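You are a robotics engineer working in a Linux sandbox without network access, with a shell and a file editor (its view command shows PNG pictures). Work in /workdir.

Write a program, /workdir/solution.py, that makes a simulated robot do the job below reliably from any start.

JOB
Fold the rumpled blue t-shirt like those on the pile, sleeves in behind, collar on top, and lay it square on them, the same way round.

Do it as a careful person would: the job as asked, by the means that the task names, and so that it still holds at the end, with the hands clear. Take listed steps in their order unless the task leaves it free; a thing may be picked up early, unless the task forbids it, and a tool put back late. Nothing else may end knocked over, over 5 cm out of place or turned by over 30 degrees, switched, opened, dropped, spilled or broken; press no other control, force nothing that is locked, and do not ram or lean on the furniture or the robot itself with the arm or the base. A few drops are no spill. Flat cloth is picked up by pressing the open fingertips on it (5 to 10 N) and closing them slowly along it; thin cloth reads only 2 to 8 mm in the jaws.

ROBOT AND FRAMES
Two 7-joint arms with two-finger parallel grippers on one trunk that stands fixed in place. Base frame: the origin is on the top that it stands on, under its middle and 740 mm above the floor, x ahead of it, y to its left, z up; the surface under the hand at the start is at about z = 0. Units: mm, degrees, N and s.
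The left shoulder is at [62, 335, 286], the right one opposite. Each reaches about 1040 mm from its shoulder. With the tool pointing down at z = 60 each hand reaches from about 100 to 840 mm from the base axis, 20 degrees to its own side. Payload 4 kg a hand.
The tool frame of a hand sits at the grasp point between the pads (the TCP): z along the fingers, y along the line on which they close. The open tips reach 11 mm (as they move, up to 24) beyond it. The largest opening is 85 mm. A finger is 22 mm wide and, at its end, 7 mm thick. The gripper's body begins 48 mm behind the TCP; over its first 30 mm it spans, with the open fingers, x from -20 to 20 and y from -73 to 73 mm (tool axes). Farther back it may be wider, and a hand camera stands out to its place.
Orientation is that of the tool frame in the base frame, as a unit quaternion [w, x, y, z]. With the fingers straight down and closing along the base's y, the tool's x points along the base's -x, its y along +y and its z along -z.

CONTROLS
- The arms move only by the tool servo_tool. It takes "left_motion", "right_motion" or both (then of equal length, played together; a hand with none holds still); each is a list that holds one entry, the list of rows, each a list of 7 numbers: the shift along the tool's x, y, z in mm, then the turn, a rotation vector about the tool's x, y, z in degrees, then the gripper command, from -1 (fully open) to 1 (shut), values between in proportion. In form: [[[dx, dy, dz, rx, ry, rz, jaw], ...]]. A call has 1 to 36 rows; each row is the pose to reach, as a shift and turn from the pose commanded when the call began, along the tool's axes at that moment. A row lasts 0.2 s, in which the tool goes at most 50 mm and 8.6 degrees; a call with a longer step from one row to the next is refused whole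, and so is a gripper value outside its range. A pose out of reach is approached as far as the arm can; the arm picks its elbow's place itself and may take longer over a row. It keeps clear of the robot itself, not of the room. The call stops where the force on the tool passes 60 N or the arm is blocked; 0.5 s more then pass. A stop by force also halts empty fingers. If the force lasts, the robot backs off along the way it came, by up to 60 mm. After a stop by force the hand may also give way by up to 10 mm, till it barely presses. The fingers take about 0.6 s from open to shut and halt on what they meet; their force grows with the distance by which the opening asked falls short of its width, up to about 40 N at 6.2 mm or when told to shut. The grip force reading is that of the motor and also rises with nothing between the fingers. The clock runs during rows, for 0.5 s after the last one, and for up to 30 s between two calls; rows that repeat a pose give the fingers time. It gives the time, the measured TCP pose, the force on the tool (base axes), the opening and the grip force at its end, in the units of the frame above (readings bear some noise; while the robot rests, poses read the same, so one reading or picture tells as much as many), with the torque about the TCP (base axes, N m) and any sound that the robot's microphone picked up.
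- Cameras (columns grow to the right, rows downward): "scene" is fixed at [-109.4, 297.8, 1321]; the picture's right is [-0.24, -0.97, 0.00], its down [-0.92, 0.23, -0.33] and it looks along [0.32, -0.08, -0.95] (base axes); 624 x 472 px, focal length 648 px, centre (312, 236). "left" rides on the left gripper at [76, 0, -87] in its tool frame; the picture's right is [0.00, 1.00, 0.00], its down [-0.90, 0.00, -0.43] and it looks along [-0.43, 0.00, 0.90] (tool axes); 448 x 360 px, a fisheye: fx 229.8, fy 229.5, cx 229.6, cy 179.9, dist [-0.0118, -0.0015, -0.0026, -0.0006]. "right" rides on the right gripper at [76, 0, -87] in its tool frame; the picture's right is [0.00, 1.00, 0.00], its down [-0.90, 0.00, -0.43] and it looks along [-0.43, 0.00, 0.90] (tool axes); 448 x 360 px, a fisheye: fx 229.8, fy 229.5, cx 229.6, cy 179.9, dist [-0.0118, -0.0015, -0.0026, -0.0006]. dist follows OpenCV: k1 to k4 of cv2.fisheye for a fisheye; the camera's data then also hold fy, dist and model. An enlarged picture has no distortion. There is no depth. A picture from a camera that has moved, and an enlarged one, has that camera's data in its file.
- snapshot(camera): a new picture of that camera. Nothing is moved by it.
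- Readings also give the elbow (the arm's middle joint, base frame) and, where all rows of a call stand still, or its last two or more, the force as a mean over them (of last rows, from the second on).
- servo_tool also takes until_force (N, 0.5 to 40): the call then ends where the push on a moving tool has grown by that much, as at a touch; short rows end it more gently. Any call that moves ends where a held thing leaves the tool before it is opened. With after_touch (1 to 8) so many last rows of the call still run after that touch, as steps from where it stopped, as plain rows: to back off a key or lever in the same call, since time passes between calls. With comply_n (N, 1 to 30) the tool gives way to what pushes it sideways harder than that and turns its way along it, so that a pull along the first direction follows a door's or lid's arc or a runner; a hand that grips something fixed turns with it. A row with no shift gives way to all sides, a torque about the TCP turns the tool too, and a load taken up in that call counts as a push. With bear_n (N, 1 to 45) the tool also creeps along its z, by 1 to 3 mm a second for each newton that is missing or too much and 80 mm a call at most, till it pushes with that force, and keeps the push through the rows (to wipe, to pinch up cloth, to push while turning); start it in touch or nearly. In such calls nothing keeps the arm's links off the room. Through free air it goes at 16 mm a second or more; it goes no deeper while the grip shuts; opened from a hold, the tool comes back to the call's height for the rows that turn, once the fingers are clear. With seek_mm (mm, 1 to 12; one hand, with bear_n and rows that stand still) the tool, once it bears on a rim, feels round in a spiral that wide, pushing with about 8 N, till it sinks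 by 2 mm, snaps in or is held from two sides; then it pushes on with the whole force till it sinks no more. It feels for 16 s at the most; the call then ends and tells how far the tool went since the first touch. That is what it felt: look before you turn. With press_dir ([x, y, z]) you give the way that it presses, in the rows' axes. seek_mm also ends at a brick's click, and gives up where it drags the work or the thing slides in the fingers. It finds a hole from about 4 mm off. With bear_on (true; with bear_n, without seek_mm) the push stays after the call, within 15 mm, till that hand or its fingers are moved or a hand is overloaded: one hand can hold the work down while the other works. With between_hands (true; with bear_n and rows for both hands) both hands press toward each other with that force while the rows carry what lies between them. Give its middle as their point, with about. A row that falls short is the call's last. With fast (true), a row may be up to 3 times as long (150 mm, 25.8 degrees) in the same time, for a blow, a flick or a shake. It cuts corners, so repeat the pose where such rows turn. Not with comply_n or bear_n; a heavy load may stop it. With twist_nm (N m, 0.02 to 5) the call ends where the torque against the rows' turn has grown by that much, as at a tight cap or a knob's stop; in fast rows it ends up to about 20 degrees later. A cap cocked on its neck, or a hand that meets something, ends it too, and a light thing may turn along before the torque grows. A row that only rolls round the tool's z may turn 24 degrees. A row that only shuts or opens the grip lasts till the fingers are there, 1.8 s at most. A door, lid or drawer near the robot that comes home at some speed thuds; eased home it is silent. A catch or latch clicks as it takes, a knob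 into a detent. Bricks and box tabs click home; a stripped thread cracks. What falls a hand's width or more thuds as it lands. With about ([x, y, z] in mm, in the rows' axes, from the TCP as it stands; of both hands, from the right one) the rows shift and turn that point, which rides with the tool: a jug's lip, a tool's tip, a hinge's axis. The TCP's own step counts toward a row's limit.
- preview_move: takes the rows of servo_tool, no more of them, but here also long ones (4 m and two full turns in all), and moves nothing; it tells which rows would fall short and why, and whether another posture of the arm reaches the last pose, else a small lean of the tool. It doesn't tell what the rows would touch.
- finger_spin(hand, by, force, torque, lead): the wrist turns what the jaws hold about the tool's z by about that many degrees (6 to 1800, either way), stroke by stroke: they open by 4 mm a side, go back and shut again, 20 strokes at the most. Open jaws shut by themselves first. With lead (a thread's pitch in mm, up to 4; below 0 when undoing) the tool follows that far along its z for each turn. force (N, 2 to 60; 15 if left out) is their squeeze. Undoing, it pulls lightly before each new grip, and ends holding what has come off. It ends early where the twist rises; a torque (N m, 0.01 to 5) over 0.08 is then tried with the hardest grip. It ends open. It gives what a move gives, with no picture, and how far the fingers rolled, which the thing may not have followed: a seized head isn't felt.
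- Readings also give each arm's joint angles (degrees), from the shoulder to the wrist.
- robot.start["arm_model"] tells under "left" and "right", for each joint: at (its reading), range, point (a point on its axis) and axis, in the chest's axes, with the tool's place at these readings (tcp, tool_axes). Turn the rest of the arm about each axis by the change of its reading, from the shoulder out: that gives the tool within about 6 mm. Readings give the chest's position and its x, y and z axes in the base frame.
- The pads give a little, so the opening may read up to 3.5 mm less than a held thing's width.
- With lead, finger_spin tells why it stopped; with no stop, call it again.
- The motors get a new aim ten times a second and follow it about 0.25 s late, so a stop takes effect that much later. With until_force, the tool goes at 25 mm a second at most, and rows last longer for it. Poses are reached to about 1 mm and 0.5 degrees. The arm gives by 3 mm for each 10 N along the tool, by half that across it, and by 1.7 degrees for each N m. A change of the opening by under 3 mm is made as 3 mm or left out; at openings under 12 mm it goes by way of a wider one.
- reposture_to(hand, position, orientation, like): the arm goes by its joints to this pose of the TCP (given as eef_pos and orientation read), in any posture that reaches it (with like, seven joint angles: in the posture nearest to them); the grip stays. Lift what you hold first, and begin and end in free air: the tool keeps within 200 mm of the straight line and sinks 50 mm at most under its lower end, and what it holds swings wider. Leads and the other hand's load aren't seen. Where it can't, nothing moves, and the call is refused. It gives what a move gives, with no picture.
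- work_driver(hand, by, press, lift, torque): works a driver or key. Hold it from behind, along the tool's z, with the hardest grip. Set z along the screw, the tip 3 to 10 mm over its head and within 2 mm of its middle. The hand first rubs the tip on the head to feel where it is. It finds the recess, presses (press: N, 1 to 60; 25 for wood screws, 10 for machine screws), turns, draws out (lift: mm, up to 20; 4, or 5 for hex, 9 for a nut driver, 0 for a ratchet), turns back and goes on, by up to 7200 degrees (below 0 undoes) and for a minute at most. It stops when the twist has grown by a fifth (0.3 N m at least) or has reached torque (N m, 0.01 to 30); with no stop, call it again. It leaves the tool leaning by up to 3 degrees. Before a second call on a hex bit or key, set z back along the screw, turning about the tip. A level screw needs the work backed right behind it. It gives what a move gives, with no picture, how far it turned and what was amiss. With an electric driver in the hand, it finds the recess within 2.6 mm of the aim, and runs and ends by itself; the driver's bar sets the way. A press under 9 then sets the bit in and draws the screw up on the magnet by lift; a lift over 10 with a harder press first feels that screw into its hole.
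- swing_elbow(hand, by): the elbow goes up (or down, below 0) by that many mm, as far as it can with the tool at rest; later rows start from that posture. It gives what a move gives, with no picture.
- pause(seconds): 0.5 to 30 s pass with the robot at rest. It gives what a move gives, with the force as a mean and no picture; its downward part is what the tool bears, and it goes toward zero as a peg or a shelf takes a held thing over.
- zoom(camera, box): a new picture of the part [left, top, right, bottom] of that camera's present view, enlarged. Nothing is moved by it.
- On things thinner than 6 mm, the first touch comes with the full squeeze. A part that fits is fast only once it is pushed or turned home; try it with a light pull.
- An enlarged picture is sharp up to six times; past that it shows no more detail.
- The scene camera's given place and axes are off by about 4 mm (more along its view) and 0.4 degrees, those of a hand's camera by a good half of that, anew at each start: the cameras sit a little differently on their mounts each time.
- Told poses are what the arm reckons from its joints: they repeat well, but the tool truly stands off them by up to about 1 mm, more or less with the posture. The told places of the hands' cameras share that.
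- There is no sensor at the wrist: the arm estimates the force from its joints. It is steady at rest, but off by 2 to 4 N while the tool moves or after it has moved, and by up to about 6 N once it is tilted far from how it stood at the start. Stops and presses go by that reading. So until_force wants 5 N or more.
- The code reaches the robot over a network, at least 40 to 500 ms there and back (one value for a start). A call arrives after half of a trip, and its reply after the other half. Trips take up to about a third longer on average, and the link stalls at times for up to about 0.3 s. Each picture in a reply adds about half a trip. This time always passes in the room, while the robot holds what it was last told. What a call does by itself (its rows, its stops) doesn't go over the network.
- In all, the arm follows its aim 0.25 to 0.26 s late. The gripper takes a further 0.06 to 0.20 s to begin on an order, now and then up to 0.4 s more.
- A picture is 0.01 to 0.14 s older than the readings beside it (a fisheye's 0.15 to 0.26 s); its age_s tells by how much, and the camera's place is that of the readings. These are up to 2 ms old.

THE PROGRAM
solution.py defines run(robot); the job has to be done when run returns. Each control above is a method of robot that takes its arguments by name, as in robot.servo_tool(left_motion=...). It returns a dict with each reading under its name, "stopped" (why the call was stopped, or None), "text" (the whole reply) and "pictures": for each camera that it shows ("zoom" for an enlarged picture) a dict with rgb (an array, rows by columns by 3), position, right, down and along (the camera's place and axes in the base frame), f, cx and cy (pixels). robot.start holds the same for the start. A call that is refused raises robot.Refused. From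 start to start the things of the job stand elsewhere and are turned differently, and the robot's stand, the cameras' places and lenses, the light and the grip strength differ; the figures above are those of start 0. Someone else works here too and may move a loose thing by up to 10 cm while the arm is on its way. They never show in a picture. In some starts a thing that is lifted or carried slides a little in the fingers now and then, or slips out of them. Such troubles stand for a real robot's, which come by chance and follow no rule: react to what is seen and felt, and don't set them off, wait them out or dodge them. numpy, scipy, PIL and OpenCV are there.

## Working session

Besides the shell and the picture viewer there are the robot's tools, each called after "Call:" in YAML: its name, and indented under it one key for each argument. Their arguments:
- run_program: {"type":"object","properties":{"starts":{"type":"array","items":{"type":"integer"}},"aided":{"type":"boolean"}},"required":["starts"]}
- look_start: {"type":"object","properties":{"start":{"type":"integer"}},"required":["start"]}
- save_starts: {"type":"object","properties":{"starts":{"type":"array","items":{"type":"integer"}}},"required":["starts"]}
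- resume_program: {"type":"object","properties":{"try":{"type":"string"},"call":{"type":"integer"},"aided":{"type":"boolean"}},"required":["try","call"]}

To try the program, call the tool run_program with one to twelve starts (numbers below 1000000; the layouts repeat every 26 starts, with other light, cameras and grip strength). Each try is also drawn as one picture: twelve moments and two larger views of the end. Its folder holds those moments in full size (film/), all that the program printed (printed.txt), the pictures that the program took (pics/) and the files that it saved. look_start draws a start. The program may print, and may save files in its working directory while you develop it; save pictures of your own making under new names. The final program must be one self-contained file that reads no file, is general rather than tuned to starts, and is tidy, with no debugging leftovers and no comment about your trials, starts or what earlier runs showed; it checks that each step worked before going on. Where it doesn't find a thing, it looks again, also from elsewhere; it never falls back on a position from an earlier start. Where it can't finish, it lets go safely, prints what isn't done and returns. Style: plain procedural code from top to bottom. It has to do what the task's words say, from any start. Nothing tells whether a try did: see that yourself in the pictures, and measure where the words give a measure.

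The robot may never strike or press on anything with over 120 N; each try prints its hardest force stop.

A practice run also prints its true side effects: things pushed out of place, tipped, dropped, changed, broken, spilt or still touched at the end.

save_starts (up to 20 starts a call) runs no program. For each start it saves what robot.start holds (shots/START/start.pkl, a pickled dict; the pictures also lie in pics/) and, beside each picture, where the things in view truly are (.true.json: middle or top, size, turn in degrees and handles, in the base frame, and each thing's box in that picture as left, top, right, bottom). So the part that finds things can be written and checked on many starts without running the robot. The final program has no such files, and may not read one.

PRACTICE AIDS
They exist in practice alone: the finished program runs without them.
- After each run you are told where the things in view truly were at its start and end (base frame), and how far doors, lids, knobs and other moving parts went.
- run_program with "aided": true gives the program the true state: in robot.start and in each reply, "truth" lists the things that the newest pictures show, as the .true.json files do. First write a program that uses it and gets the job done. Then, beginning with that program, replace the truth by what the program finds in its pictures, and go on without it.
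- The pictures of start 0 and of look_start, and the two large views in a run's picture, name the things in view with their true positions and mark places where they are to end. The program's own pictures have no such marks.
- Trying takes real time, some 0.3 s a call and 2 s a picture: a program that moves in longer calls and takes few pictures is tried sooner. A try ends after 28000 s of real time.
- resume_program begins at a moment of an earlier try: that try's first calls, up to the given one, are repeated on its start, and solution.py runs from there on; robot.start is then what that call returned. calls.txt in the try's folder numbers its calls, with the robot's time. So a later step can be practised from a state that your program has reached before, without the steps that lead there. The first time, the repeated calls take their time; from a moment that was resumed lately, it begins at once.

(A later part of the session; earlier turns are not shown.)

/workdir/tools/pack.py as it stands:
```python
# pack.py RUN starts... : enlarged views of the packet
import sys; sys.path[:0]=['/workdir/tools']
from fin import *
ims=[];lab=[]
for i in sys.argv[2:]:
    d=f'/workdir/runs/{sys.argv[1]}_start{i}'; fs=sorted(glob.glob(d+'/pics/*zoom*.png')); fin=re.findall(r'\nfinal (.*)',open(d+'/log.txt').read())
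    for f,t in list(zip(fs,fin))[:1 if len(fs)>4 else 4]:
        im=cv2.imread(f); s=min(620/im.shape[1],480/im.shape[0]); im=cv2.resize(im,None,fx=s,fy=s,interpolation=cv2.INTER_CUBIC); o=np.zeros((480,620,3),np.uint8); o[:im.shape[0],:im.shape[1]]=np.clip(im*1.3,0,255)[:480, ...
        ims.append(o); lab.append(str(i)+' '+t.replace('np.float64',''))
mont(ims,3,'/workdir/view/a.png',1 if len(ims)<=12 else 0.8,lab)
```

```bash
cd /workdir; for s in 72 65 33; do echo == $s; grep -A6 -m1 "^lay flat" runs/018_start$s/log.txt | cut -c1-260; done; echo; grep -A5 -m1 "^lay flat" runs/018_start38/log.txt | cut -c1-260;  grep -A5 -m1 "^lay flat" runs/018_start34/log.txt | cut -c1-260; diff src_017/2_move.py src/2_move.py
```

```text
== 72
lay flat [425,-129]@58.0 down [[587,-305],[193,-79]] [[-92,219],[-92,-219]] to [186,-300]@-133.5 cost 176 run 380 left -1.0
  37 t 100.3 real 1095  l[192,-77,27] f[0,0,-2] o44.0 J[56,43,-24,109,30,34,-67] r[585,-305,75] f[1,0,1] o44.0 J[-3,44,-9,87,8,50,-41]
  38 t 108.6 real 1267  l[193,-79,26] f[-3,-2,7] o3.2 J[56,43,-24,109,30,33,-67] r[585,-306,65] f[-1,-1,7] o1.6 J[-3,45,-9,88,8,48,-41]
  39 t 111.0 real 1327  l[129,-73,469] f[-2,-2,-4] o3.2 J[55,16,-39,61,11,104,-58] r[519,-299,470] f[0,0,1] o0.0 J[-2,19,-9,53,3,103,-38]
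   OFF left [0,-1,-5] 1.0 []
TROUBLE the right hand has lost the shirt
  40 t 112.6 real 1359  l[129,-74,469] f[-2,-1,-4] o3.2 J[55,16,-39,61,11,104,-58] r[520,-299,470] f[0,0,1] o49.9 J[-2,20,-9,52,3,104,-38]
== 65
lay flat [439,-24]@71.9 down [[608,-177],[212,-34]] [[-92,219],[-92,-219]] to [258,-312]@-114.5 cost 124 run 430 left -1.0
  35 t 93.9 real 1000  l[214,-31,26] f[-1,-1,2] o44.4 J[57,39,-14,116,20,27,-68] r[609,-177,75] f[0,-1,-1] o44.4 J[10,49,-9,77,8,55,-40]
  36 t 96.9 real 1068  l[215,-34,26] f[-1,-2,6] o3.2 J[57,39,-14,116,20,27,-68] r[609,-177,53] f[3,1,1] o0.0 J[11,51,-9,77,9,53,-40]
TROUBLE the right hand has lost the shirt
  37 t 98.5 real 1107  l[215,-34,26] f[-1,-2,6] o3.2 J[57,39,-14,116,20,27,-68] r[609,-176,52] f[2,-1,0] o50.4 J[11,51,-9,78,9,52,-40]
  38 t 101.0 real 1156  l[215,-34,26] f[-1,-2,6] o3.2 J[57,39,-14,116,20,27,-68] r[608,-177,223] f[2,-3,-1] o50.8 J[11,40,-9,65,6,76,-38]
  39 t 104.8 real 1231  l[210,-24,715] f[-1,-1,-2] o3.2 J[45,0,-22,37,1,103,-49] r[608,-177,223] f[2,-3,0] o50.4 J[11,40,-9,65,6,76,-38]
== 33
lay flat [424,-64]@69.6 down [[591,-224],[199,-80]] [[-92,220],[-92,-220]] to [244,-322]@-117.0 cost 114 run 430 left -1.0
  37 t 108.3 real 1160  l[199,-79,26] f[0,-1,1] o44.1 J[60,42,-15,109,19,32,-69] r[592,-224,76] f[1,1,1] o44.1 J[6,46,-9,84,8,51,-38]
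  38 t 112.0 real 1234  l[200,-81,26] f[2,0,8] o3.1 J[61,42,-15,109,20,32,-69] r[592,-223,57] f[0,1,3] o0.0 J[6,47,-9,84,8,49,-38]
TROUBLE the right hand has lost the shirt
  39 t 113.6 real 1274  l[200,-81,26] f[2,0,8] o3.1 J[61,42,-15,109,20,32,-69] r[592,-223,57] f[0,2,1] o50.0 J[6,47,-9,84,8,49,-38]
  40 t 116.3 real 1336  l[200,-81,26] f[2,0,8] o3.1 J[61,42,-15,109,20,32,-69] r[592,-224,223] f[0,2,-1] o50.0 J[6,36,-10,72,6,72,-36]
  41 t 120.5 real 1444  l[196,-69,716] f[0,1,-3] o3.1 J[54,6,-23,32,6,103,-53] r[592,-224,224] f[0,2,0] o50.0 J[6,36,-10,72,6,72,-36]

lay flat [438,32]@78.7 down [[632,-107],[202,-11]] [[-92,219],[-92,-219]] to [234,-330]@-120.0 cost 152 run 430 left -1.0
  37 t 122.0 real 1138  l[205,-13,28] f[0,1,-2] o44.0 J[52,38,-21,120,30,27,-85] r[633,-108,28] f[0,0,1] o44.5 J[17,58,-9,66,10,56,-39]
  38 t 129.3 real 1278  l[205,-16,27] f[1,0,8] o3.9 J[52,39,-20,120,30,26,-85] r[635,-109,26] f[-2,-1,7] o3.6 J[17,58,-9,67,10,56,-39]
  39 t 132.1 real 1343  l[194,-52,470] f[1,0,-1] o3.9 J[45,15,-37,62,10,103,-68] r[620,-148,469] f[-2,2,0] o3.1 J[15,35,-9,30,6,103,-32]
   OFF left [1,1,-4] 0.3 []
   OFF right [1,1,-5] 0.4 []
lay flat [408,18]@75.4 down [[603,-119],[173,-6]] [[-92,220],[-92,-220]] to [180,-360]@-135.0 cost 53 run 480 left -1.0
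  39 t 113.8 real 1199  l[174,-3,27] f[1,1,4] o44.5 J[59,37,-16,124,26,23,-82] r[605,-119,27] f[2,2,-1] o44.5 J[16,54,-10,75,10,51,-43]
  40 t 121.4 real 1384  l[174,-5,28] f[0,1,7] o2.7 J[59,36,-17,124,26,23,-82] r[607,-120,26] f[1,-1,8] o2.7 J[16,55,-9,75,10,51,-43]
  41 t 124.5 real 1465  l[183,-61,470] f[0,0,0] o2.7 J[52,15,-30,61,8,103,-65] r[611,-178,467] f[2,1,-2] o2.7 J[12,32,-9,36,6,101,-32]
   OFF right [-1,-1,-6] 0.5 []
  42 t 126.9 real 1505 stopped in row 8 (right hand): the force on the tool changed by as much as was asked; the commanded pose now lies on the row's line, as far along as the tool got l[160,-55,470] f[4,0,0] o2.7 J[54,14,-31,63,8,104,-68] r[633,-185,471] f[-2
81a82
>     cap("all")  #dev
157a159,169
> def take_turns(states):
>     """Let two free hands go together, or one after the other where that keeps the arms farther apart."""
>     left, right = (posture(hand, states[hand])[0] for hand in HANDS)
>     run = np.arange(len(left))
>     early, late = np.r_[run, 0 * run + run[-1]], np.r_[0 * run, run]
>     orders = (run, run), (early, late), (late, early)
>     costs = [squeeze(left[i], right[j][:, None], 170).max() + 15 * (i is not run) for i, j in orders]
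>     if np.argmin(costs) or min(costs) > 100: log("   turns", ri(costs))  #dev
>     return {hand: states[hand][order] for hand, order in zip(HANDS, orders[np.argmin(costs)])}
> 
> 
167c179,182
<         worst = max(worst, steer(states) if paired else 0)
---
>         if paired:
>             worst = max(worst, steer(states))
>         elif len(goals) > 1:
>             states = take_turns(states)
240c255,256
<             move(leg({hand: aim(z=LOOK_Z)}, 60))
---
>             with suppress(RuntimeError):
>                 move(leg({hand: aim(z=LOOK_Z)}, 60))
241a258,259
>         if holds(hand):
>             state[2], state[4] = 600, SHUT
274,275c292,307
< def pinch(points, closings, floor=0, goals=None, gap=NARROW, shifts=None):
<     """Press open fingertips on the cloth at points, and shut them along closings.
---
> def gather(points, approach, press=7, shifts=None):
>     """After the legs of an approach, press the open fingertips on the cloth at points and shut them."""
>     floors = {hand: (PILE_Z + 10) * (in_pile(point) > -35) for hand, point in points.items()}
>     move(*approach, *[leg({hand: aim(z=floors[hand] + z) for hand in points}, step) for z, step in ((55, 70), (16, 30), (3, 10))])
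>     shifts = shifts or dict.fromkeys(points, 0)
>     try:
>         move(leg({hand: aim() for hand in points}, rows=2),
>              leg({hand: aim(spot(hand) + 0.6 * shifts[hand], gap=20) for hand in points}, rows=3),
>              leg({hand: aim(spot(hand) + shifts[hand], gap=SHUT) for hand in points}), bear_n=press)
>     except RuntimeError:
>         move(leg({hand: aim(gap=SHUT) for hand in points}))
>     check_hold(*points)
> 
> 
> def pinch(points, closings, goals=None, gap=NARROW, **options):
>     """Pinch the cloth at points, with the fingers shutting along closings.
284,293c316
<     move(leg(above, 100), leg({hand: aim(z=floor + 55) for hand in points}, 70),
<          leg({hand: aim(z=floor + 16) for hand in points}, 30), leg({hand: aim(z=floor + 3) for hand in points}, 10))
<     shifts = shifts or {}
<     try:
<         move(leg({hand: aim() for hand in points}, rows=2),
<              leg({hand: aim(spot(hand) + 0.6 * shifts.get(hand, 0), gap=20) for hand in points}, rows=3),
<              leg({hand: aim(spot(hand) + shifts.get(hand, 0), gap=SHUT) for hand in points}), bear_n=7)
<     except RuntimeError:
<         move(leg({hand: aim(gap=SHUT) for hand in points}))
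<     check_hold(*points)
---
>     gather(points, [leg(above, 100)], **options)
298c321
<     lowest = {hand: (PILE_Z + 10) * (inside(pile_box(), points[hand]) > -25) for hand in HANDS}
---
>     lowest = {hand: (PILE_Z + 10) * (in_pile(points[hand]) > -25) for hand in HANDS}
```

```bash
cd /workdir; cat src/3_see.py src/4_plan.py
```

```text
# ------------------------------------------------------------------ seeing

def pixels(picture, points, z):
    """Where points at height z show in a hand camera's picture, and whether they do."""
    offset = np.stack([points.real, points.imag, np.full(points.shape, z)], -1) - picture["position"]
    flat = offset @ picture["right"] + 1j * (offset @ picture["down"])
    angle = np.arctan2(abs(flat), offset @ picture["along"])
    flat *= angle * np.polyval([*picture["dist"][::-1], 1], angle ** 2) / (abs(flat) + 1e-9)
    column, row = picture["cx"] + picture["f"] * flat.real, picture["cy"] + picture["fy"] * flat.imag
    height, width = picture["rgb"].shape[:2]
    fingers = (flat.imag > 0.34) | (abs(abs(flat.real) - 0.39) < 0.6 * flat.imag - 0.01) & (flat.imag > 0.1)
    seen = (angle < 1.03) & (column > 1) & (column < width - 2) & (row > 1) & ~fingers
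    return column.astype(np.float32), row.astype(np.float32), seen


def sample(image, points):
    index = (points - CORNER) / CELL
    return image[np.clip(np.rint(index.real), 0, CELLS - 1).astype(int), np.clip(np.rint(index.imag), 0, CELLS - 1).astype(int)]


def opened(mask, cells):
    disc = cv2.getStructuringElement(cv2.MORPH_ELLIPSE, (cells, cells))
    return cv2.morphologyEx(mask.astype(np.uint8), cv2.MORPH_OPEN, disc) > 0


def depth_in(mask):
    """Distance from a mask's outline, in mm, positive inside."""
    inside, outside = (cv2.distanceTransform(m.astype(np.uint8), cv2.DIST_L2, 5) for m in (mask, ~mask))
    return CELL * np.where(mask, inside - 0.5, 0.5 - outside)


def glaring(picture):
    return (picture["rgb"].min(2) > 245).mean() > 0.15


def plan_view(picture, z=5):
    """A picture seen from above at height z, in colours relative to the table's."""
    column, row, seen = pixels(picture, PLAN, z)
    rgb = cv2.remap(cv2.GaussianBlur(picture["rgb"], (0, 0), 0.6), column, row, cv2.INTER_LINEAR)
    on_table = world["on_table"] if "on_table" in world else abs(PLAN - 200) < 450
    colours = rgb[seen & on_table]
    if len(colours) < 500:
        colours = rgb[seen]
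    split = cv2.threshold(colours[:, 0].copy(), 0, 255, cv2.THRESH_OTSU)[0]
    colour = rgb.astype(np.float32) / np.median(colours[colours[:, 0] > split], axis=0).astype(np.float32)
    red, green, blue = colour.transpose(2, 0, 1)
    cloth = opened(seen & ((blue - red > 0.04) & (red > 0.6) if glaring(picture) else blue - 1.25 * red > 0.08), 3)
    labels, count = ndimage.label(seen & ~cloth)
    size, by_cloth, by_edge = (np.bincount(labels[where], minlength=count + 1)
                               for where in (seen, ndimage.binary_dilation(cloth), ndimage.binary_dilation(~seen)))
    filled = cloth | (labels > 0) & ((size * CELL ** 2 < 22000) & (by_cloth > 1.8 * by_edge))[labels]
    return {"seen": seen, "cloth": filled, "print": filled & (red > 0.65), "red": red, "blue": blue, "z": z, "eye": picture["position"],
            "tan": seen & (red > 1.2 * blue) & (red > 0.55),
            "table": seen & (green > 0.7) & (abs(blue - red) < 0.11 * green) & (abs(green - red) < 0.07 * green)}


def photo(hand):
    """A picture from a hand's camera, taken again if it is badly exposed."""
    for _ in range(2):
        picture = rig["robot"].snapshot(camera=hand)["pictures"][hand]
        rig["n"] += 1; log(" ", rig["n"], "snap", hand)  #dev
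        if hand == "scene": return  #dev
        rig["dazzled"][hand] = glaring(picture)
        if not glaring(picture) and np.percentile(picture["rgb"], 90) > 70:
            break
    return picture


def pile_box():
    return (place(world["pile"], -FOLD_LENGTH / 2), world["pile"][1]), FOLD_LENGTH / 2, FOLD_HALF


def in_pile(points):
    """Depth of points in the pile's outline, with its sloping shoulders."""
    at = local(world["pile"], points)
    slope = over(abs(at.imag), NECK_HALF) * SEAM_DOWN / (SEAM_HALF - NECK_HALF)
    return np.minimum(inside(pile_box(), points), -0.9 * (at.real + slope))


def patches(mask):
    """The middles of the two largest patches in a mask."""
    labels, count = ndimage.label(ndimage.binary_dilation(mask, iterations=12))
    return [PLAN[mask & (labels == 1 + i)].mean() for i in np.argsort(-np.bincount(labels[mask], minlength=count + 1)[1:])[:2]]


def find_table(views):
    """The rectangle round the robot's foot that holds the most table and the least else."""
    votes = sum(np.where(view["table"], 1.0, -1.0) * (view["seen"] & ~view["cloth"]) for view in views)
    votes = np.clip(votes, -1, 1) - 0.02
    steps = np.arange(-1100, 1101, 10.0)
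    middle, best = len(steps) // 2, (-np.inf,)
    for way in turn(np.arange(0, 90, 1.5)):
        grid = sample(np.pad(votes[1:-1, 1:-1], 1, constant_values=-0.02), way * (steps[:, None] + 1j * steps))
        spans = [slice(middle - 15, middle + 15)] * 2
        for axis in (0, 1) * 3:
            sums = np.cumsum(grid[:, spans[1]].sum(1) if axis == 0 else grid[spans[0]].sum(0))
            spans[axis] = slice(np.argmin(sums[:middle - 10]) + 1, middle + 10 + np.argmax(sums[middle + 10:]) + 1)
        best = max(best, (grid[spans[0], spans[1]].sum(), bearing(way), *[(steps[s][0], steps[s][-1]) for s in spans]))
    way, (x0, x1), (y0, y1) = turn(best[1]), best[2], best[3]
    halves = (x1 - x0) / 2 + 5, (y1 - y0) / 2 + 5
    return (way * complex(x0 + x1, y0 + y1) / 2, way * (1 if halves[0] > halves[1] else 1j)), max(halves), min(halves)


def find_bench(views):
    """The bench with the tan top that stands against a long edge of the table, as a box that points away from it."""
    votes = sum(np.where(view["tan"], 1, -1) * view["seen"] for view in views)
    (centre, way), length, half = world["table"]
    along, beyond = np.arange(-length - 200, length + 200, 10), half + np.arange(-60, 170, 10)
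    bench, most = ((centre + 5000j * way, 1j * way), 400, 400), 6
    for frame in ((centre, way), (centre, -way)):
        band = np.sign(sample(votes, place(frame, along[:, None] + 1j * beyond)))
        score = np.where((band[:, 10:] > 0).mean(1) > 0.15, 1, np.where(band[:, 10:].any(1), -1, 0.01))
        sums = np.r_[0, np.cumsum(score)]
        last = np.argmax(sums - np.minimum.accumulate(sums))
        first = np.argmin(sums[:last + 1])
        if sums[last] - sums[first] > most:
            share = (band[first:last] > 0).sum(0)
            edge, ends = beyond[np.argmax(share > share.max() / 2)] - 5, along[[first, last - 1]]
            bench = (place(frame, ends.mean() + 1j * (edge + 400)), 1j * frame[1]), 400, np.ptp(ends) / 2 + 100
            most = sums[last] - sums[first]
    return bench


def top_edge(across):
    """The shirt's outline along the neck, shoulders and sleeves."""
    slope = np.interp(abs(across), [NECK_HALF, SEAM_HALF, SLEEVE_HALF], [0, SEAM_DOWN, SLEEVE_DOWN])
    return 1j * across - slope - NECK_DIP * over(1 - (across / NECK_HALF) ** 2)


def find_pile(view, centre):
    """The frame of a folded shirt whose print lies near centre, or None."""
    printed = PLAN[opened(view["print"], 2) & (abs(PLAN - centre) < 190)]
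    if len(printed) < 300:
        return None
    side, back = np.linspace(-125, 125, 21), np.linspace(-70, -320, 9)
    outline = np.r_[top_edge(side) - 6, back + 139j, 4 - FOLD_LENGTH + 1j * side[::-2], back[::-1] - 139j] + FOLD_LENGTH / 2
    band, depth = mesh([-42, -48, -54], side[3:-3]), depth_in(view["cloth"])
    centre, way = printed.mean(), 1
    for size, angles in ((6, np.arange(0, 360, 4.0)), (2.5, np.arange(-4, 4.1)), (1, np.arange(-1.2, 1.3, 0.3))):
        steps = size * np.arange(-4, 5)
        frames = (centre + mesh(steps, steps))[:, None, None], (way * turn(angles))[:, None]
        at = place(frames, outline)
        miss = np.where(sample(view["seen"], at), np.minimum(abs(sample(depth, at)), 12), 6).mean(-1)
        way_round = (sample(view["red"], place(frames, band)) - sample(view["red"], place(frames, -band))).mean(-1)
        i, j = np.unravel_index(np.argmin(miss - 15 * np.minimum(way_round, 0.15)), miss.shape)
        centre, way = frames[0][i, 0, 0], frames[1][j, 0]
    log("pile", fr((centre, way)), "miss %.1f %.2f" % (miss[i, j], way_round[i, j]))  #dev
    return (centre + FOLD_LENGTH / 2 * way, way) if miss[i, j] < 6 and way_round[i, j] > 0.08 else None


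def piece(mask, core):
    """The connected part of a mask that holds the most of core, unless that is a mere scrap."""
    labels, _ = ndimage.label(opened(mask, 5))
    sizes = np.bincount(labels[core], minlength=2)[1:] * CELL ** 2
    return ndimage.binary_dilation((labels == 1 + np.argmax(sizes)) & (sizes.max() > 2500), iterations=4) & mask


def find_shirt(view):
    """Adds to a view where it can tell about the loose shirt, the shirt's mask there, and its silhouette, which may take in the pile."""
    eye = complex(*view["eye"][:2])
    at_top = in_pile(eye + (PLAN - eye) * (view["eye"][2] - PILE_Z) / (view["eye"][2] - view["z"]))
    on_table = view["seen"] & (inside(world["table"], PLAN) > -15)
    view["pile_moved"] = (view["table"] & ~view["cloth"] & (at_top > 15)).sum() * CELL ** 2 > 3000
    view["known"] = on_table & (np.maximum(in_pile(PLAN), at_top) < -13)
    view["shirt"] = piece(view["cloth"] & view["known"], view["known"])
    view["silhouette"] = piece(view["cloth"] & on_table, view["shirt"]) | view["shirt"]
    return view


def outline_of(mask):
    """The outline of a mask, counter-clockwise, with a point every CELL."""
    cells = max(cv2.findContours(mask.astype(np.uint8), cv2.RETR_EXTERNAL, cv2.CHAIN_APPROX_NONE)[0], key=len)[::-1, 0]
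    points = CORNER + CELL * (ndimage.gaussian_filter1d(cells.astype(float), 1.2, axis=0, mode="wrap") @ [1j, 1])
    if (points.conj() * np.roll(points, -1)).imag.sum() < 0:
        points = points[::-1]
    return along_line(np.r_[points, points[0]])


def fit_shape(view, corners):
    """The mean miss and the frame with which a shape best follows the shirt's outline."""
    outline, shape = outline_of(view["shirt"]), along_line(corners)
    runs = outline[(np.arange(len(outline))[:, None] + np.arange(len(shape))) % len(outline)]
    ways = unit(runs @ (shape - shape.mean()).conj())[:, None]
    origins = runs.mean(1, keepdims=True) - ways * shape.mean()
    miss = (abs(runs - place((origins, ways), shape)) + 12 * ~sample(depth_in(view["known"]) > 4, runs)).mean(1)
    i = np.argmin(miss)
    return miss[i], (origins[i, 0], ways[i, 0])


def find_ends(view):
    """The open ends of the shirt: sleeve tips with their side of the shirt, and a corner of the hem with side 0."""
    hem_miss, hem = fit_shape(view, HEM_SHAPE)
    sleeves = [(view["yoke"], side) for side in (1, -1) if view["yoke"]]
    for side, shape in ((1, SLEEVE_SHAPE), (-1, SLEEVE_SHAPE[::-1].conj())):
        miss, frame = fit_shape(view, shape)
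        log("   sleeve", side, "%.1f hem %.1f" % (miss, hem_miss))  #dev
        if miss < min(4, hem_miss):
            sleeves.append((frame, side))
    ends = [(place(frame, top_edge(side * SLEEVE_HALF)), side if face_up(view, frame) else -side) for frame, side in sleeves]
    return ends + [(place(hem, HEM_SHAPE[1]), 0)] * int(hem_miss < 5.3 and not sleeves)


def find_yoke(view):
    """The shirt's frame and the edges of its shoulders from the neck outward, if they lie open.

    The neck is a hollow between two corners of the outline, with a straight edge beyond each.
    """
    outline = outline_of(view["silhouette"])
    first, count = (a.ravel()[:, None] for a in np.meshgrid(np.arange(len(outline)), np.arange(36, 69)))
    neck = outline[np.rint(first + count * np.linspace(0, 1, 15)).astype(int) % len(outline)]
    edges = outline[np.array([first - np.arange(110), first + count + np.arange(110)]) % len(outline)]
    chord = neck[:, -1:] - neck[:, :1]
    frame = (neck[:, :1] + neck[:, -1:]) / 2, chord / (abs(chord) + 1e-6) / 1j + 1e-9
    neck, bow = local(frame, neck), 1 - np.linspace(-1, 1, 15) ** 2
    dip = -neck.real @ bow / (bow @ bow)
    miss = 0.6 * abs(neck.real + dip[:, None] * bow).mean(1) + 0.2 * abs(dip - 18) + 0.035 * abs(abs(chord[:, 0]) - 2 * NECK_HALF)
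    corner = bearing((np.roll(outline, -6) - outline) / (outline - np.roll(outline, 6) + 1e-6))
    smooth = []
    for side, edge, end in zip((-1, 1), local(frame, edges), (first, first + count)):
        run = edge[:, 26] - edge[:, 0] + 1e-6
        miss += 0.4 * abs(((edge[:, :27] - edge[:, :1]) / run[:, None]).imag).mean(1) * abs(run) + 0.04 * abs(side * bearing(run) - 115)
        miss += 0.1 * over(38, corner[end[:, 0] % len(outline)])
        smooth.append((abs(corner[(end + side * np.arange(10, 110)) % len(outline)]) < 18).mean(1))
    miss += 8 * (1 - np.maximum(*smooth))
    clear = depth_in(view["known"]) > 4
    miss += 9 * (~sample(clear, np.c_[place(frame, neck), edges[0, :, :30], edges[1, :, :30]])).mean(1)
    printed = PLAN[opened(view["print"] & view["shirt"], 2)]
    if len(printed) > 150:
        miss += np.minimum(0.03 * abs(local(frame, printed.mean())[:, 0] + PRINT_DOWN), 4) - 1.5
    i = np.argmin(miss)
    frame = frame[0][i, 0], frame[1][i, 0]
    chest = place(frame, mesh(np.arange(-150, -50, 20), np.arange(-100, 101, 20)))
    filled = (sample(view["shirt"], chest) | ~sample(view["known"], chest)).mean()
    far = abs(first[:, 0] - first[i, 0]) > 30  #dev
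    log("yoke", fr(frame), "miss %.1f next %.1f filled %.2f dip %.0f chord %.0f" % (miss[i], miss[far].min(), filled, dip[i], abs(chord[i, 0])), ri(local(frame, edges[:, i, 30])), len(printed) and ri(local(frame, printed.mean())))  #dev
    return (frame, edges[:, i]) if miss[i] < 8.3 and dip[i] > 5 and abs(chord[i, 0]) > 110 and filled > 0.85 else (None, None)


def shoulders_clear(view):
    """Whether both shoulders run straight into their sleeves, with no fold of the body near enough to be pinched with them."""
    pattern = along_line(top_edge(np.arange(NECK_HALF, WIDE_GRIP + 1.0)))
    bend = abs(pattern - pattern[0]) - abs(view["edges"] - view["edges"][:, :1])[:, :len(pattern)]
    body = sample(view["shirt"] | ~view["known"], place(view["yoke"], mesh(np.arange(-165, -110, 5), [-200, 200])))
    log("   clear", np.round(bend.max(1), 1), body.mean())  #dev
    return bend.max() < 5 and body.all()


def print_pattern(down, across):
    def soft(depth):
        return np.clip(depth / 5 + 0.5, 0, 1)

    return sum(np.einsum("i,j,k", soft(np.minimum(down - top, bottom - down)), soft(half - abs(across)), colour)
               for top, bottom, half, *colour in PRINT_BANDS).astype(np.float32)


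def find_print(view, mask):
    """The frame of the shirt within mask, if the print on its chest lies flat in view. A flap may hide its upper part."""
    around = ndimage.binary_dilation(mask, iterations=14) & view["cloth"]
    printed = PLAN[opened(view["print"] & around, 2)]
    if len(printed) < 120:
        return None
    ink = np.dstack([np.where(around, view[colour], np.median(view[colour][around])) for colour in ("red", "blue")])
    for top, least in ((140, 0.78), (182, 0.7)):
        centre, way = complex(np.median(printed.real), np.median(printed.imag)), 1
        for step, reach, angles in ((3, 48, np.arange(0, 360, 3.0)), (1, 5, np.arange(-2.5, 2.6, 0.5))):
            pattern = print_pattern(np.arange(top, 246, step), np.arange(-120, 121, step))
            grid = (PRINT_DOWN - np.arange(top - reach, 246 + reach, step))[:, None] + 1j * np.arange(-120 - reach, 121 + reach, step)
            cells = [(place((centre, way * turn(angle)), grid) - CORNER) / CELL for angle in angles]
            scores = np.array([cv2.matchTemplate(cv2.remap(ink, np.float32(at.imag), np.float32(at.real), cv2.INTER_LINEAR),
                                                 pattern, cv2.TM_CCOEFF_NORMED) for at in cells])
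            k, i, j = np.unravel_index(np.argmax(scores), scores.shape)
            way = way * turn(angles[k])
            centre += way * complex(reach - step * i, step * j - reach)
        log("print", fr((centre + PRINT_DOWN * way, way)), top, "%.2f" % scores.max())  #dev
        if scores.max() > least:
            return centre + PRINT_DOWN * way, way
    return None


def face_up(view, frame):
    return sample(view["print"], place(frame, mesh(np.arange(-280, -120, 4), np.arange(-130, 131, 4)))).sum() > 25


def cross_fold(view, frame):
    """How far below the neck the cloth ends, and by how many degrees that edge is askew; None where it doesn't show."""
    down, across = np.arange(200, 520), np.arange(-190, 191, 10.0)
    columns = place(frame, 1j * across[:, None] - down)
    ends = np.argmin(np.c_[sample(view["shirt"], columns)[:, :-1], np.zeros(len(across), bool)], axis=1)
    shown = sample(view["known"], place(frame, 1j * across - down[ends] - 3)) & (ends > 0) | (down[ends] > FOLD_LENGTH + 40)
    log("ends", ri(np.where(shown, down[ends], 0)[::2]))  #dev
    if shown.sum() < 6:
        return None
    slope = stats.theilslopes(down[ends][shown], across[shown])[0] if np.ptp(across[shown]) > 150 else 0
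    return np.median((down[ends] - slope * across)[shown]), np.degrees(slope)


def side_edges(view, frame, down):
    """How far the cloth reaches from the middle to either side, that far below the neck."""
    across = np.arange(SHIRT_HALF + 1.0)
    lines = place(frame, np.arange(-30, 31, 10) - down + 1j * np.multiply.outer([1, -1], across)[..., None])
    cloth = (sample(view["shirt"] | ~view["known"], lines) | (inside(world["table"], lines) < 15)).all(-1)
    return np.cumprod(cloth, axis=1).sum(1)


def past_pile(view):
    """How far cloth reaches past the pile's edges at most, and how far it sticks out of its own straight sides."""
    (centre, way), length, half = pile_box()
    eye, farthest, most = complex(*view["eye"][:2]), 0, 0
    for outward, depth, width in ((1, length, half), (1j, half, length), (-1, length, half), (-1j, half, length)):
        edge = centre + depth * way * outward, way * outward
        lines = place(edge, np.arange(-60, 70) + 1j * np.arange(10 - width, width - 9, 5)[:, None])
        reach = np.cumprod(sample(view["cloth"], lines), axis=1).sum(1) - 60
        wall = over(local(edge, eye).real) * view["z"] / view["eye"][2]
        farthest = max(farthest, reach.max() - wall)
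        most = max(most, 0 if outward == 1 else reach.max() - np.percentile(reach, 65))
        log("   past", outward, "wall %.0f" % wall, ri(reach[::3]))  #dev
    return farthest, most


def creases(view, chest):
    """The area of the creases on top of the folded shirt, away from its rim, its collar and its print."""
    shade, at = np.log(np.maximum(view["blue"], 0.02)), local(chest, PLAN)
    ridges = abs(ndimage.gaussian_filter(shade, 1) - ndimage.gaussian_filter(shade, 3)) > 0.06
    top = (depth_in(view["cloth"]) > 22) & (inside(pile_box(), PLAN) > 5) & (at.real < -70)
    return (ridges & top & (abs(at + 5) > 118) & (inside(((-192, 1), 62, 125), at) < 0)).sum() * CELL ** 2


# ------------------------------------------------------------------ choosing places
# Costs are in mm by which something is too near, too far or off the table.

def room(points):
    """Distance from the pile, the post's foot and the arms' bases."""
    posts = [abs(points - post) - 50 for post in (0, -80, *rig["base"].values())]
    return np.minimum.reduce([-in_pile(points), *posts])


def crowding(points, margin):
    return over(margin, room(points)) + over(margin, inside(world["table"], points))


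def by_bench(points, margin=0):
    return 3 * over(inside(world["bench"], points), -BENCH_GAP - margin)


def hindrance(points, margin=0):
    """Cost of a hand that is low at points."""
    return by_bench(points, margin) + 3 * over(POST_GAP + margin, off_line(points, 0, -80))


def overhang(points, most):
    """Cost of cloth that reaches more than most past the table's edge, or touches the bench."""
    return over(-most, inside(world["table"], points)) + 2 * over(inside(world["bench"], points), -20)


def off_line(point, start, end):
    share = np.clip(((point - start) / (end - start + 1e-6)).real, 0, 1)
    return abs(start + share * (end - start) - point)


def strain(hand, points, nearest=275, farthest=710):
    """Cost of reaching points; the default range is that of an upright tool on the table."""
    base = rig["base"][hand]
    radius = abs(points - base)
    return (over(nearest, radius) + over(radius, farthest) + 5 * over(OUTWARD[hand] * heading(hand, points), 175)
            + over(130, off_line(POST, base, points)) + over(190, off_line(rig["base"][OTHER[hand]], base, points)))


def clash(points):
    """Cost of two hands that stand in the way of each other's arms."""
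    left, right, bases = points["left"], points["right"], rig["base"]
    gap = np.minimum(off_line(left, bases["right"], right), off_line(right, bases["left"], left))

    def side(point, start, end):
        return np.sign(((point - start) / (end - start + 1e-6)).imag)

    crossed = ((side(left, bases["right"], right) != side(bases["left"], bases["right"], right))
               & (side(right, bases["left"], left) != side(bases["right"], bases["left"], left)))
    gap = np.where(crossed, -gap, gap)
    return over(190, gap) + 3 * over(135, gap)


def pair_cost(points, nearest=160, farthest=820):
    return sum(strain(hand, points[hand], nearest, farthest) for hand in HANDS) + clash(points)


def pinch_cost(points, closing, margin):
    """Cost of pinching with both hands, with a margin for errors; a tool may tilt about the line of closing but not along it."""
    total = pair_cost(points, 160 + margin, 840 - margin)
    for hand, point in points.items():
        out = point - rig["base"][hand]
        tilting = over(250 + margin, abs(out)) + over(abs(out), 730 - margin)
        total = total + (0.15 + abs((unit(out) / closing).real)) * tilting + crowding(point, 25 + margin) + hindrance(point, 5 + margin) / 2
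    return total


def either_way(one, other, nearest, farthest):
    """Cost of taking two points, each with the hand that suits it."""
    return np.minimum(*(pair_cost(dict(zip(hands, (one, other))), nearest, farthest) for hands in (HANDS, HANDS[::-1])))


def covered(frame, start, end, half, margin, points):
    """Cost of points that are under a strip of cloth along a frame, or within margin of it."""
    strip = (place(frame, (start + end) / 2), frame[1]), (end - start) / 2, half
    return sum(over(inside(strip, point), -margin) for point in points)


def swept_cost(*strip):
    depth = covered(*strip, (0, *rig["base"].values()))
    return 2 * depth + 4 * over(depth, 35)


def path_cost(frame, grips, high, low):
    """Cost of a pair of hands that passes offsets in a frame, first high and then low."""
    return (2 * sum(pair_cost(placed(frame, grips, offset)) for offset in (*high, *low))
            + 2 * sum(hindrance(point) + by_bench(point, 10) / 2 for offset in low for point in placed(frame, grips, offset).values()))


def pile_cost(*strip):
    return covered(*strip, place(world["pile"], np.r_[mesh([-33, -FOLD_LENGTH], [-FOLD_HALF, FOLD_HALF]), -FOLD_LENGTH / 2, 0]))


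def any_closing(hand, point, wish):
    """The wished line of closing, or one on which both fingertips touch where the tool has to tilt."""
    out = point - rig["base"][hand]
    return wish / abs(wish) if abs(least_tilt(np.array([abs(out)]), np.zeros(1))[0]) < 3.5 else 1j * out / abs(out)


def apart(half, along=0):
    """Grips in a frame, to both sides of its axis."""
    return {hand: along + 1j * OUTWARD[hand] * half for hand in HANDS}


def placed(frame, points, offset=0):
    return {hand: place(frame, point + offset) for hand, point in points.items()}


def best_frame(cost):
    """The frame on the table with the least cost, and that cost."""
    origins = PLAN[::16, ::16][inside(world["table"], PLAN[::16, ::16]) > -40]
    ways = turn(np.arange(0, 360, 10.0))
    for size in (10, 4, 0):
        frames = np.repeat(origins, len(ways)), np.tile(ways, len(origins))
        costs = cost(frames)
        origin, way = (part[np.argmin(costs)] for part in frames)
        steps = size * np.arange(-4, 5)
        origins, ways = origin + mesh(steps, steps), way * turn(steps / 4)
    return (origin, way), costs.min()


def look(points, z=5, hands=HANDS):
    """Take a picture of points with the empty hand that sees them best."""
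    options = []
    for hand in hands:
        headings = OUTWARD[hand] * np.arange(-80, 171, 10.0)
        radius, out, swivel = (a.ravel() for a in np.meshgrid(np.arange(260, 601, 40.0), headings, np.arange(-90, 91, 30.0)))
        stand = rig["base"][hand] + radius * turn(out)
        eye = stand + 76 * turn(out + swivel)
        seen = (points - eye[:, None]) / turn(out + swivel)[:, None]
        height = LOOK_Z + 110 - z
        cost = (over(seen.real, 0.3 * height) + 0.3 * over(-0.6 * height, seen.real) + 0.7 * over(-0.8 * height, seen.real)
                + over(abs(seen.imag), height)).max(1) + 400 * rig["dazzled"][hand]
        cost += 0.2 * abs(eye - points.mean()) + 0.05 * abs(stand - spot(hand)) + 0.1 * abs(swivel)
        cost += 5 * (over(120, off_line(POST, rig["base"][hand], stand)) + over(150, abs(eye - POST))) + over(abs(out), 100)
        if holds(OTHER[hand]):
            for busy in rig["busy"]:
                cost += 5 * (clash({hand: stand, OTHER[hand]: busy}) + over(250, np.minimum(abs(stand - busy), abs(eye - busy) + 30)))
        i = np.argmin(cost)
        options.append((cost[i], hand, aim(stand[i], LOOK_Z, out[i] + swivel[i], OPEN, 0j)))
    _, hand, goal = min(options, key=lambda option: option[0])
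    return hand, goal


def view_of(points, z=5):
    """A plan view of points, with the other hand out of the way."""
    hand, goal = look(points, z)
    legs = leg({hand: goal, OTHER[hand]: rest(OTHER[hand])}, 100), leg({}, rows=1)
    try:
        move(*legs)
    except RuntimeError:
        unwind(0)
        move(*legs)
    return plan_view(photo(hand), z)
```

```bash
cd /workdir; cat tools/dbg.py | head -60; grep -h "limit at" runs/017_start*/log.txt | cut -c1-330 | head; for s in 72 65 33; do grep -B6 -m1 "^lay flat" runs/018_start$s/log.txt | grep "snap\|^pile"; grep "^pile" runs/018_start$s/log.txt | head -3; done
```

```text
# dbg.py RUN start.n ... : masks and yoke on given looks
import sys; sys.path[:0]=['/workdir/tools']
from seq import *
def pile_of(d):
    L=open(d+'/log.txt').read(); m=re.findall(r'pile \[(-?\d+),(-?\d+)\]@(-?[\d.]+) miss (\S+)',L); m=[x for x in m if float(x[3])<6][0]
    w=S.turn(float(m[2])); return complex(int(m[0]),int(m[1]))+182*w,w
def view_at(run,key):
    i,n=map(int,key.split('.')); d=f'/workdir/runs/{run}_start{i}'
    f=[x[0] for x in looks(d) if x[2]==n][0]; setup(i); S.world['pile']=pile_of(d); p=load(f); return p,S.find_shirt(S.plan_view(p))
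if __name__=='__main__':
    ims=[];lab=[]
    for key in sys.argv[2:]:
        p,v=view_at(sys.argv[1],key); im=planrgb(p); im=np.clip(im*1.2,0,255).astype(np.uint8); OUT.clear()
        outline(im,v['shirt'],(0,255,0)); S.HEAP_AREA=20000
        v['yoke'],v['edges']=S.find_yoke(v)
        if v['yoke']:
            for e in v['edges']: line(im,e,(0,255,255))
            S.shoulders_clear(v)
        print(key,int(v['shirt'].sum()*6.25),OUT)
        ims.append(cv2.resize(crop(im,S.PLAN[v['shirt']].mean(),160),None,fx=1.45,fy=1.45,interpolation=cv2.INTER_CUBIC)); lab.append(key)
    mont(ims,4,'/workdir/view/a.png',1,lab)
  701 t 1002.0 real 4775 stopped in row 5 (left hand): the force on the tool passed its limit at 69 N (the readings are from after the stop) (hand on the other arm); the commanded pose is now the measured one l[320,2,503] f[3,1,-5] o6.0 J[31,18,-34,52,11,109,40] r[270,-108,468] f[1,-2,1] o50.0 J[9,-9,-30,85,-4,92,18]
   OFF left [30,-26,-216] 33.6 ['stopped in row 5 (left hand): the force on the tool passed its limit at 69 N (the readings are from after the stop) (hand on the other arm); the commanded pose is now the measured one']
  93 t 255.7 real 3043 stopped in row 12 (left hand): the force on the tool passed its limit at 60 N (the readings are from after the stop); the commanded pose is now the measured one l[290,146,503] f[-2,1,2] o85.1 J[7,-7,-26,76,-4,101,8] r[360,61,499] f[-1,0,2] o4.4 J[43,21,-17,46,7,103,-43]
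   OFF left [-144,-118,79] 9.1 ['stopped in row 12 (left hand): the force on the tool passed its limit at 60 N (the readings are from after the stop); the commanded pose is now the measured one']
   OFF right [53,378,-5] 55.8 ['stopped in row 12 (left hand): the force on the tool passed its limit at 60 N (the readings are from after the stop); the commanded pose is now the measured one']
TROUBLE stopped in row 12 (left hand): the force on the tool passed its limit at 60 N (the readings are from after the stop); the commanded pose is now the measured one
  34 snap left
  35 snap scene
pile [468,-416]@58.3 miss 4.6 0.27
pile [478,-422]@58.8 miss 6.8 0.13
pile [479,-423]@60.0 miss 7.0 0.14
  32 snap right
  33 snap scene
pile [507,-367]@39.3 miss 4.2 0.28
pile [499,-376]@38.7 miss 4.3 0.28
pile [499,-375]@37.7 miss 5.0 0.29
  34 snap right
  35 snap scene
pile [491,-411]@33.7 miss 4.3 0.29
pile [490,-410]@33.9 miss 4.3 0.29
pile [485,-421]@33.6 miss 4.6 0.29
```

```bash
cd /workdir; python3 tools/dbg.py 018 72.34 65.32 33.34 2>&1 | cut -c1-200; python3 - <<'E'
from PIL import Image
import glob
for s in (72,65,33):
    print(sorted(glob.glob(f'/workdir/runs/018_start{s}/pics/*scene.png'))[:4])
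E
```

```text
72.34 60656 ['yoke [425,-129]@58.0 miss 3.3 next 9.4 filled 1.00 dip 15 chord 140 [[-29,-138],[-29,137]] 0', '   clear [1.4 1.7] 1.0']
65.32 87412 ['yoke [439,-24]@71.9 miss 2.7 next 9.9 filled 1.00 dip 16 chord 120 [[-36,-125],[-29,127]] 0', '   clear [0.9 2.7] 1.0']
33.34 79687 ['yoke [424,-64]@69.6 miss 2.9 next 10.6 filled 1.00 dip 15 chord 124 [[-31,-130],[-33,128]] 0', '   clear [1.1 3.9] 1.0']
['/workdir/runs/018_start72/pics/000_scene.png', '/workdir/runs/018_start72/pics/022_scene.png', '/workdir/runs/018_start72/pics/048_scene.png', '/workdir/runs/018_start72/pics/065_scene.png']
['/workdir/runs/018_start65/pics/000_scene.png', '/workdir/runs/018_start65/pics/020_scene.png', '/workdir/runs/018_start65/pics/044_scene.png', '/workdir/runs/018_start65/pics/062_scene.png']
['/workdir/runs/018_start33/pics/000_scene.png', '/workdir/runs/018_start33/pics/023_scene.png', '/workdir/runs/018_start33/pics/048_scene.png', '/workdir/runs/018_start33/pics/063_scene.png']
```

View /workdir/view/a.png

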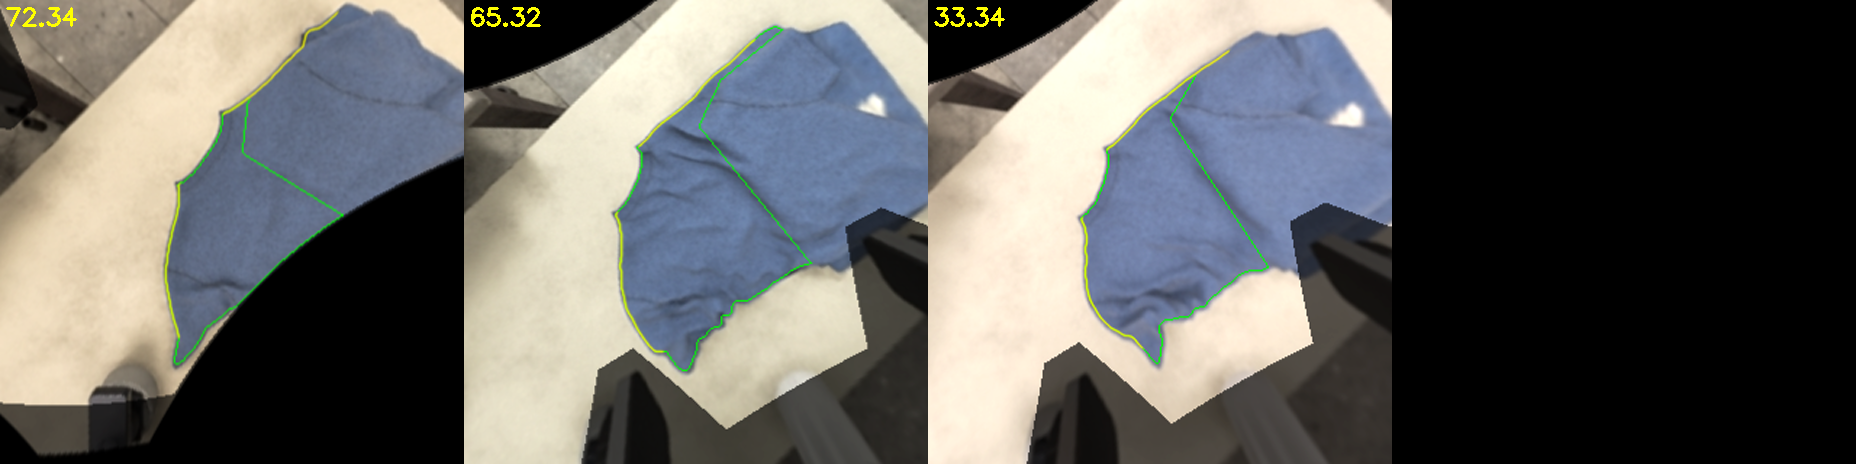

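```bash
cd /workdir; for s in 58 65 38; do echo == $s; grep -B12 -A3 -m1 "^TROUBLE stopped" runs/018_start$s/log.txt | cut -c1-330 | grep -v "^   OFF"; done
```

```text
== 58
  87 t 273.6 real 3489  l[53,81,274] f[1,1,1] o4.3 J[19,-11,-59,117,-11,69,-30] r[361,-330,426] f[0,0,0] o85.0 J[-15,-1,-14,86,0,95,1]
  88 snap right
tail top 560 landing 72
tip [417,85] hang 508
  89 t 278.0 real 3569  l[54,81,274] f[1,1,0] o4.3 J[19,-11,-59,117,-11,69,-30] r[415,88,30] f[-2,0,1] o50.3 J[44,50,-18,88,35,45,-100]
  90 t 281.7 real 3635  l[54,81,274] f[1,1,0] o4.3 J[19,-11,-59,117,-11,69,-30] r[416,88,28] f[1,-1,5] o4.3 J[44,50,-18,88,35,45,-100]
trail right [256,130]@-47.5 cost 84
   turns [1425,1306,16]
  91 t 289.2 real 3859 stopped in row 34 (right hand): the arm was blocked; the commanded pose is now the measured one l[435,328,434] f[-7,0,19] o85.0 J[-12,11,-18,72,6,100,26] r[361,14,656] f[0,23,9] o2.0 J[11,12,-47,38,4,100,22]
TROUBLE stopped in row 34 (right hand): the arm was blocked; the commanded pose is now the measured one
  92 t 290.6 real 3891  l[418,294,472] f[-4,2,13] o85.0 J[-8,9,-20,67,5,105,21] r[326,-9,694] f[2,18,6] o2.0 J[2,5,-47,39,-6,100,25]
  93 t 292.3 real 3919  l[418,294,472] f[-4,2,13] o50.3 J[-8,9,-20,67,5,106,20] r[326,-9,694] f[1,18,5] o2.0 J[2,5,-47,39,-6,100,25]
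  94 t 293.9 real 3954  l[413,293,526] f[-7,2,14] o50.3 J[-10,4,-20,62,4,106,22] r[320,-4,699] f[-5,28,14] o2.0 J[2,5,-48,39,-7,100,25]
== 65
tail top 790 landing 430
  113 t 323.5 real 4362  l[57,80,272] f[1,-1,-2] o8.0 J[39,-7,-46,117,-5,67,-32] r[315,-376,424] f[0,-2,1] o85.2 J[-19,-7,-7,92,-1,96,2]
  114 snap right
tail top 560 landing 173
tip [251,-62] hang 436
  115 t 327.4 real 4436  l[57,80,272] f[1,-1,-2] o8.0 J[39,-6,-46,117,-5,67,-32] r[248,-63,27] f[2,-2,0] o50.4 J[40,36,-20,128,33,21,-115]
  116 t 330.8 real 4496  l[57,80,272] f[1,-1,-2] o8.0 J[39,-6,-46,117,-5,67,-32] r[249,-63,26] f[-1,-2,7] o3.6 J[41,36,-19,128,33,21,-115]
trail right [274,138]@-85.5 cost 60
   turns [415,105,15]
  117 t 337.9 real 4711 stopped in row 31 (right hand): the held thing left the tool; the commanded pose is now the measured one l[359,381,424] f[0,-1,-1] o85.2 J[-2,-2,7,87,0,95,0] r[284,-67,669] f[2,-1,1] o0.0 J[-9,-7,-40,49,-16,104,26]
TROUBLE stopped in row 31 (right hand): the held thing left the tool; the commanded pose is now the measured one
  118 t 339.1 real 4729  l[353,341,464] f[0,0,-2] o85.2 J[1,-2,3,80,0,102,-8] r[271,-32,708] f[3,1,-1] o0.0 J[-7,-4,-48,41,-11,103,17]
  119 t 340.5 real 4735  l[352,341,464] f[0,-1,-2] o50.4 J[1,-2,3,80,0,102,-8] r[270,-32,708] f[3,0,-1] o0.0 J[-7,-4,-48,41,-12,103,17]
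  120 t 341.9 real 4737  l[348,342,519] f[-1,-1,-2] o50.4 J[1,-7,3,74,1,104,-8] r[271,-32,708] f[3,0,-1] o0.0 J[-7,-4,-48,41,-12,103,17]
== 38
tail top 790 landing 430
  82 t 266.6 real 2985  l[55,82,274] f[2,1,-2] o8.4 J[30,-9,-52,117,-7,68,-28] r[316,-375,423] f[0,0,0] o85.1 J[-27,-7,-13,92,-2,95,3]
  83 snap right
tail top 560 landing 178
tip [287,17] hang 432
  84 t 271.5 real 3056  l[55,82,275] f[2,1,-3] o8.4 J[30,-9,-52,117,-7,68,-28] r[288,18,27] f[0,1,0] o50.4 J[38,43,-27,112,35,33,-117]
  85 t 274.8 real 3108  l[55,82,275] f[2,1,-3] o8.4 J[30,-9,-52,117,-7,68,-28] r[287,18,26] f[-1,0,7] o5.3 J[38,43,-27,112,34,34,-116]
trail right [274,138]@-85.5 cost 57
   turns [614,592,15]
  86 t 281.5 real 3303 stopped in row 29 (left hand): the force on the tool passed its limit at 60 N (the readings are from after the stop); the commanded pose is now the measured one l[357,382,430] f[0,0,-2] o85.1 J[-5,-3,1,87,4,94,-3] r[275,64,755] f[0,2,2] o3.6 J[21,9,-65,30,23,97,-3]
TROUBLE stopped in row 29 (left hand): the force on the tool passed its limit at 60 N (the readings are from after the stop); the commanded pose is now the measured one
  87 t 283.1 real 3340  l[350,342,470] f[0,1,-2] o85.1 J[-2,-3,-3,80,4,102,-9] r[277,23,792] f[0,1,0] o3.6 J[1,3,-67,30,9,95,4]
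  88 t 284.8 real 3361  l[350,342,470] f[0,1,-2] o50.4 J[-2,-3,-3,80,4,102,-9] r[277,23,793] f[0,0,-1] o3.6 J[2,4,-67,30,10,95,4]
  89 t 286.6 real 3384  l[345,338,524] f[1,2,1] o50.4 J[-1,-9,-3,75,4,102,-10] r[277,23,793] f[0,1,-1] o3.6 J[2,4,-67,30,10,95,4]
```

```bash
cd /workdir; for s in 61 55 38 34; do grep -B4 "^final" runs/018_start$s/log.txt | cut -c1-170; done; python3 tools/pack.py 018 65 33 38 34 61 55
```

```text
   past 1 wall 0 [-18,-11,-4,4,-5,-8,-13,-12,-15,-14,-11,-8,-2,-11,-17,-23,-29,-31]
   past 1j wall 0 [-60,-46,-2,2,1,4,4,5,4,3,1,0,-1,0,-3,-2,-3,-4,-3,-2,-4,-2,1]
   past -1 wall 0 [-8,-6,-5,-7,-9,-11,-12,-13,-11,-12,-9,-8,-7,-2,5,12,14,3]
   past (-0-1j) wall 1 [-14,-9,-6,-2,-1,2,6,7,10,12,12,14,14,15,15,16,17,17,16,16,14,14,11]
final ('[1,-1]', np.float64(3.0)) past 16 sticks 22 creases 31
   past 1 wall 0 [-33,-24,-16,-8,-5,-7,-12,-11,-14,-22,-23,-18,-15,-27,-30,-32,-34,-36]
   past 1j wall 0 [-60,-60,-13,-4,-2,-1,8,9,8,10,11,12,9,10,7,9,11,13,14,16,15,14,9]
   past -1 wall 0 [-3,-8,-5,-10,-12,-10,-8,-3,-1,5,10,14,19,24,29,18,-15,-18]
   past (-0-1j) wall 6 [-36,-10,-9,-8,-8,-7,-7,-8,-7,-7,-7,-6,-5,-4,-3,-3,-1,1,0,2,2,-1,-26]
final ('[3,2]', np.float64(-1.9)) past 30 sticks 23 creases 368
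   past 1 wall 0 [-16,-14,-14,-1,-8,-12,-15,-16,-16,-14,-15,-12,-9,-4,-17,-24,-24,-26]
   past 1j wall 0 [-60,-42,-4,-3,-5,-2,-3,-1,-1,-2,-4,-5,-5,-4,-4,-5,-7,-5,-6,-6,-4,-4,-2]
   past -1 wall 0 [-8,-4,-2,-3,-3,-6,-4,-7,-5,-6,-6,-5,-4,-5,-4,-3,-1,-4]
   past (-0-1j) wall 0 [-14,-8,-8,-5,-3,-2,-1,-1,2,1,1,3,3,2,3,4,4,3,3,3,2,2,4]
final ('[4,-10]', np.float64(0.3)) past 4 sticks 5 creases 0
   past 1 wall 0 [-27,-18,-18,-19,-18,-23,-26,-27,-31,-29,-24,-15,-18,-19,-23,-23,-24,-31]
   past 1j wall 0 [-60,-47,-14,-8,-7,-5,-4,-3,-3,-3,-2,-4,-3,-5,-5,-6,-6,-6,-3,-5,-7,-8,-8]
   past -1 wall 0 [-26,13,10,7,5,4,4,3,3,4,6,5,5,8,11,12,10,-21]
   past (-0-1j) wall 0 [-27,-11,-11,-12,-11,-6,-5,-3,-4,-4,-1,-2,-2,-2,-2,-3,-6,-7,-7,-8,2,-2,-12]
final ('[11,7]', np.float64(4.3)) past 14 sticks 8 creases 381
```

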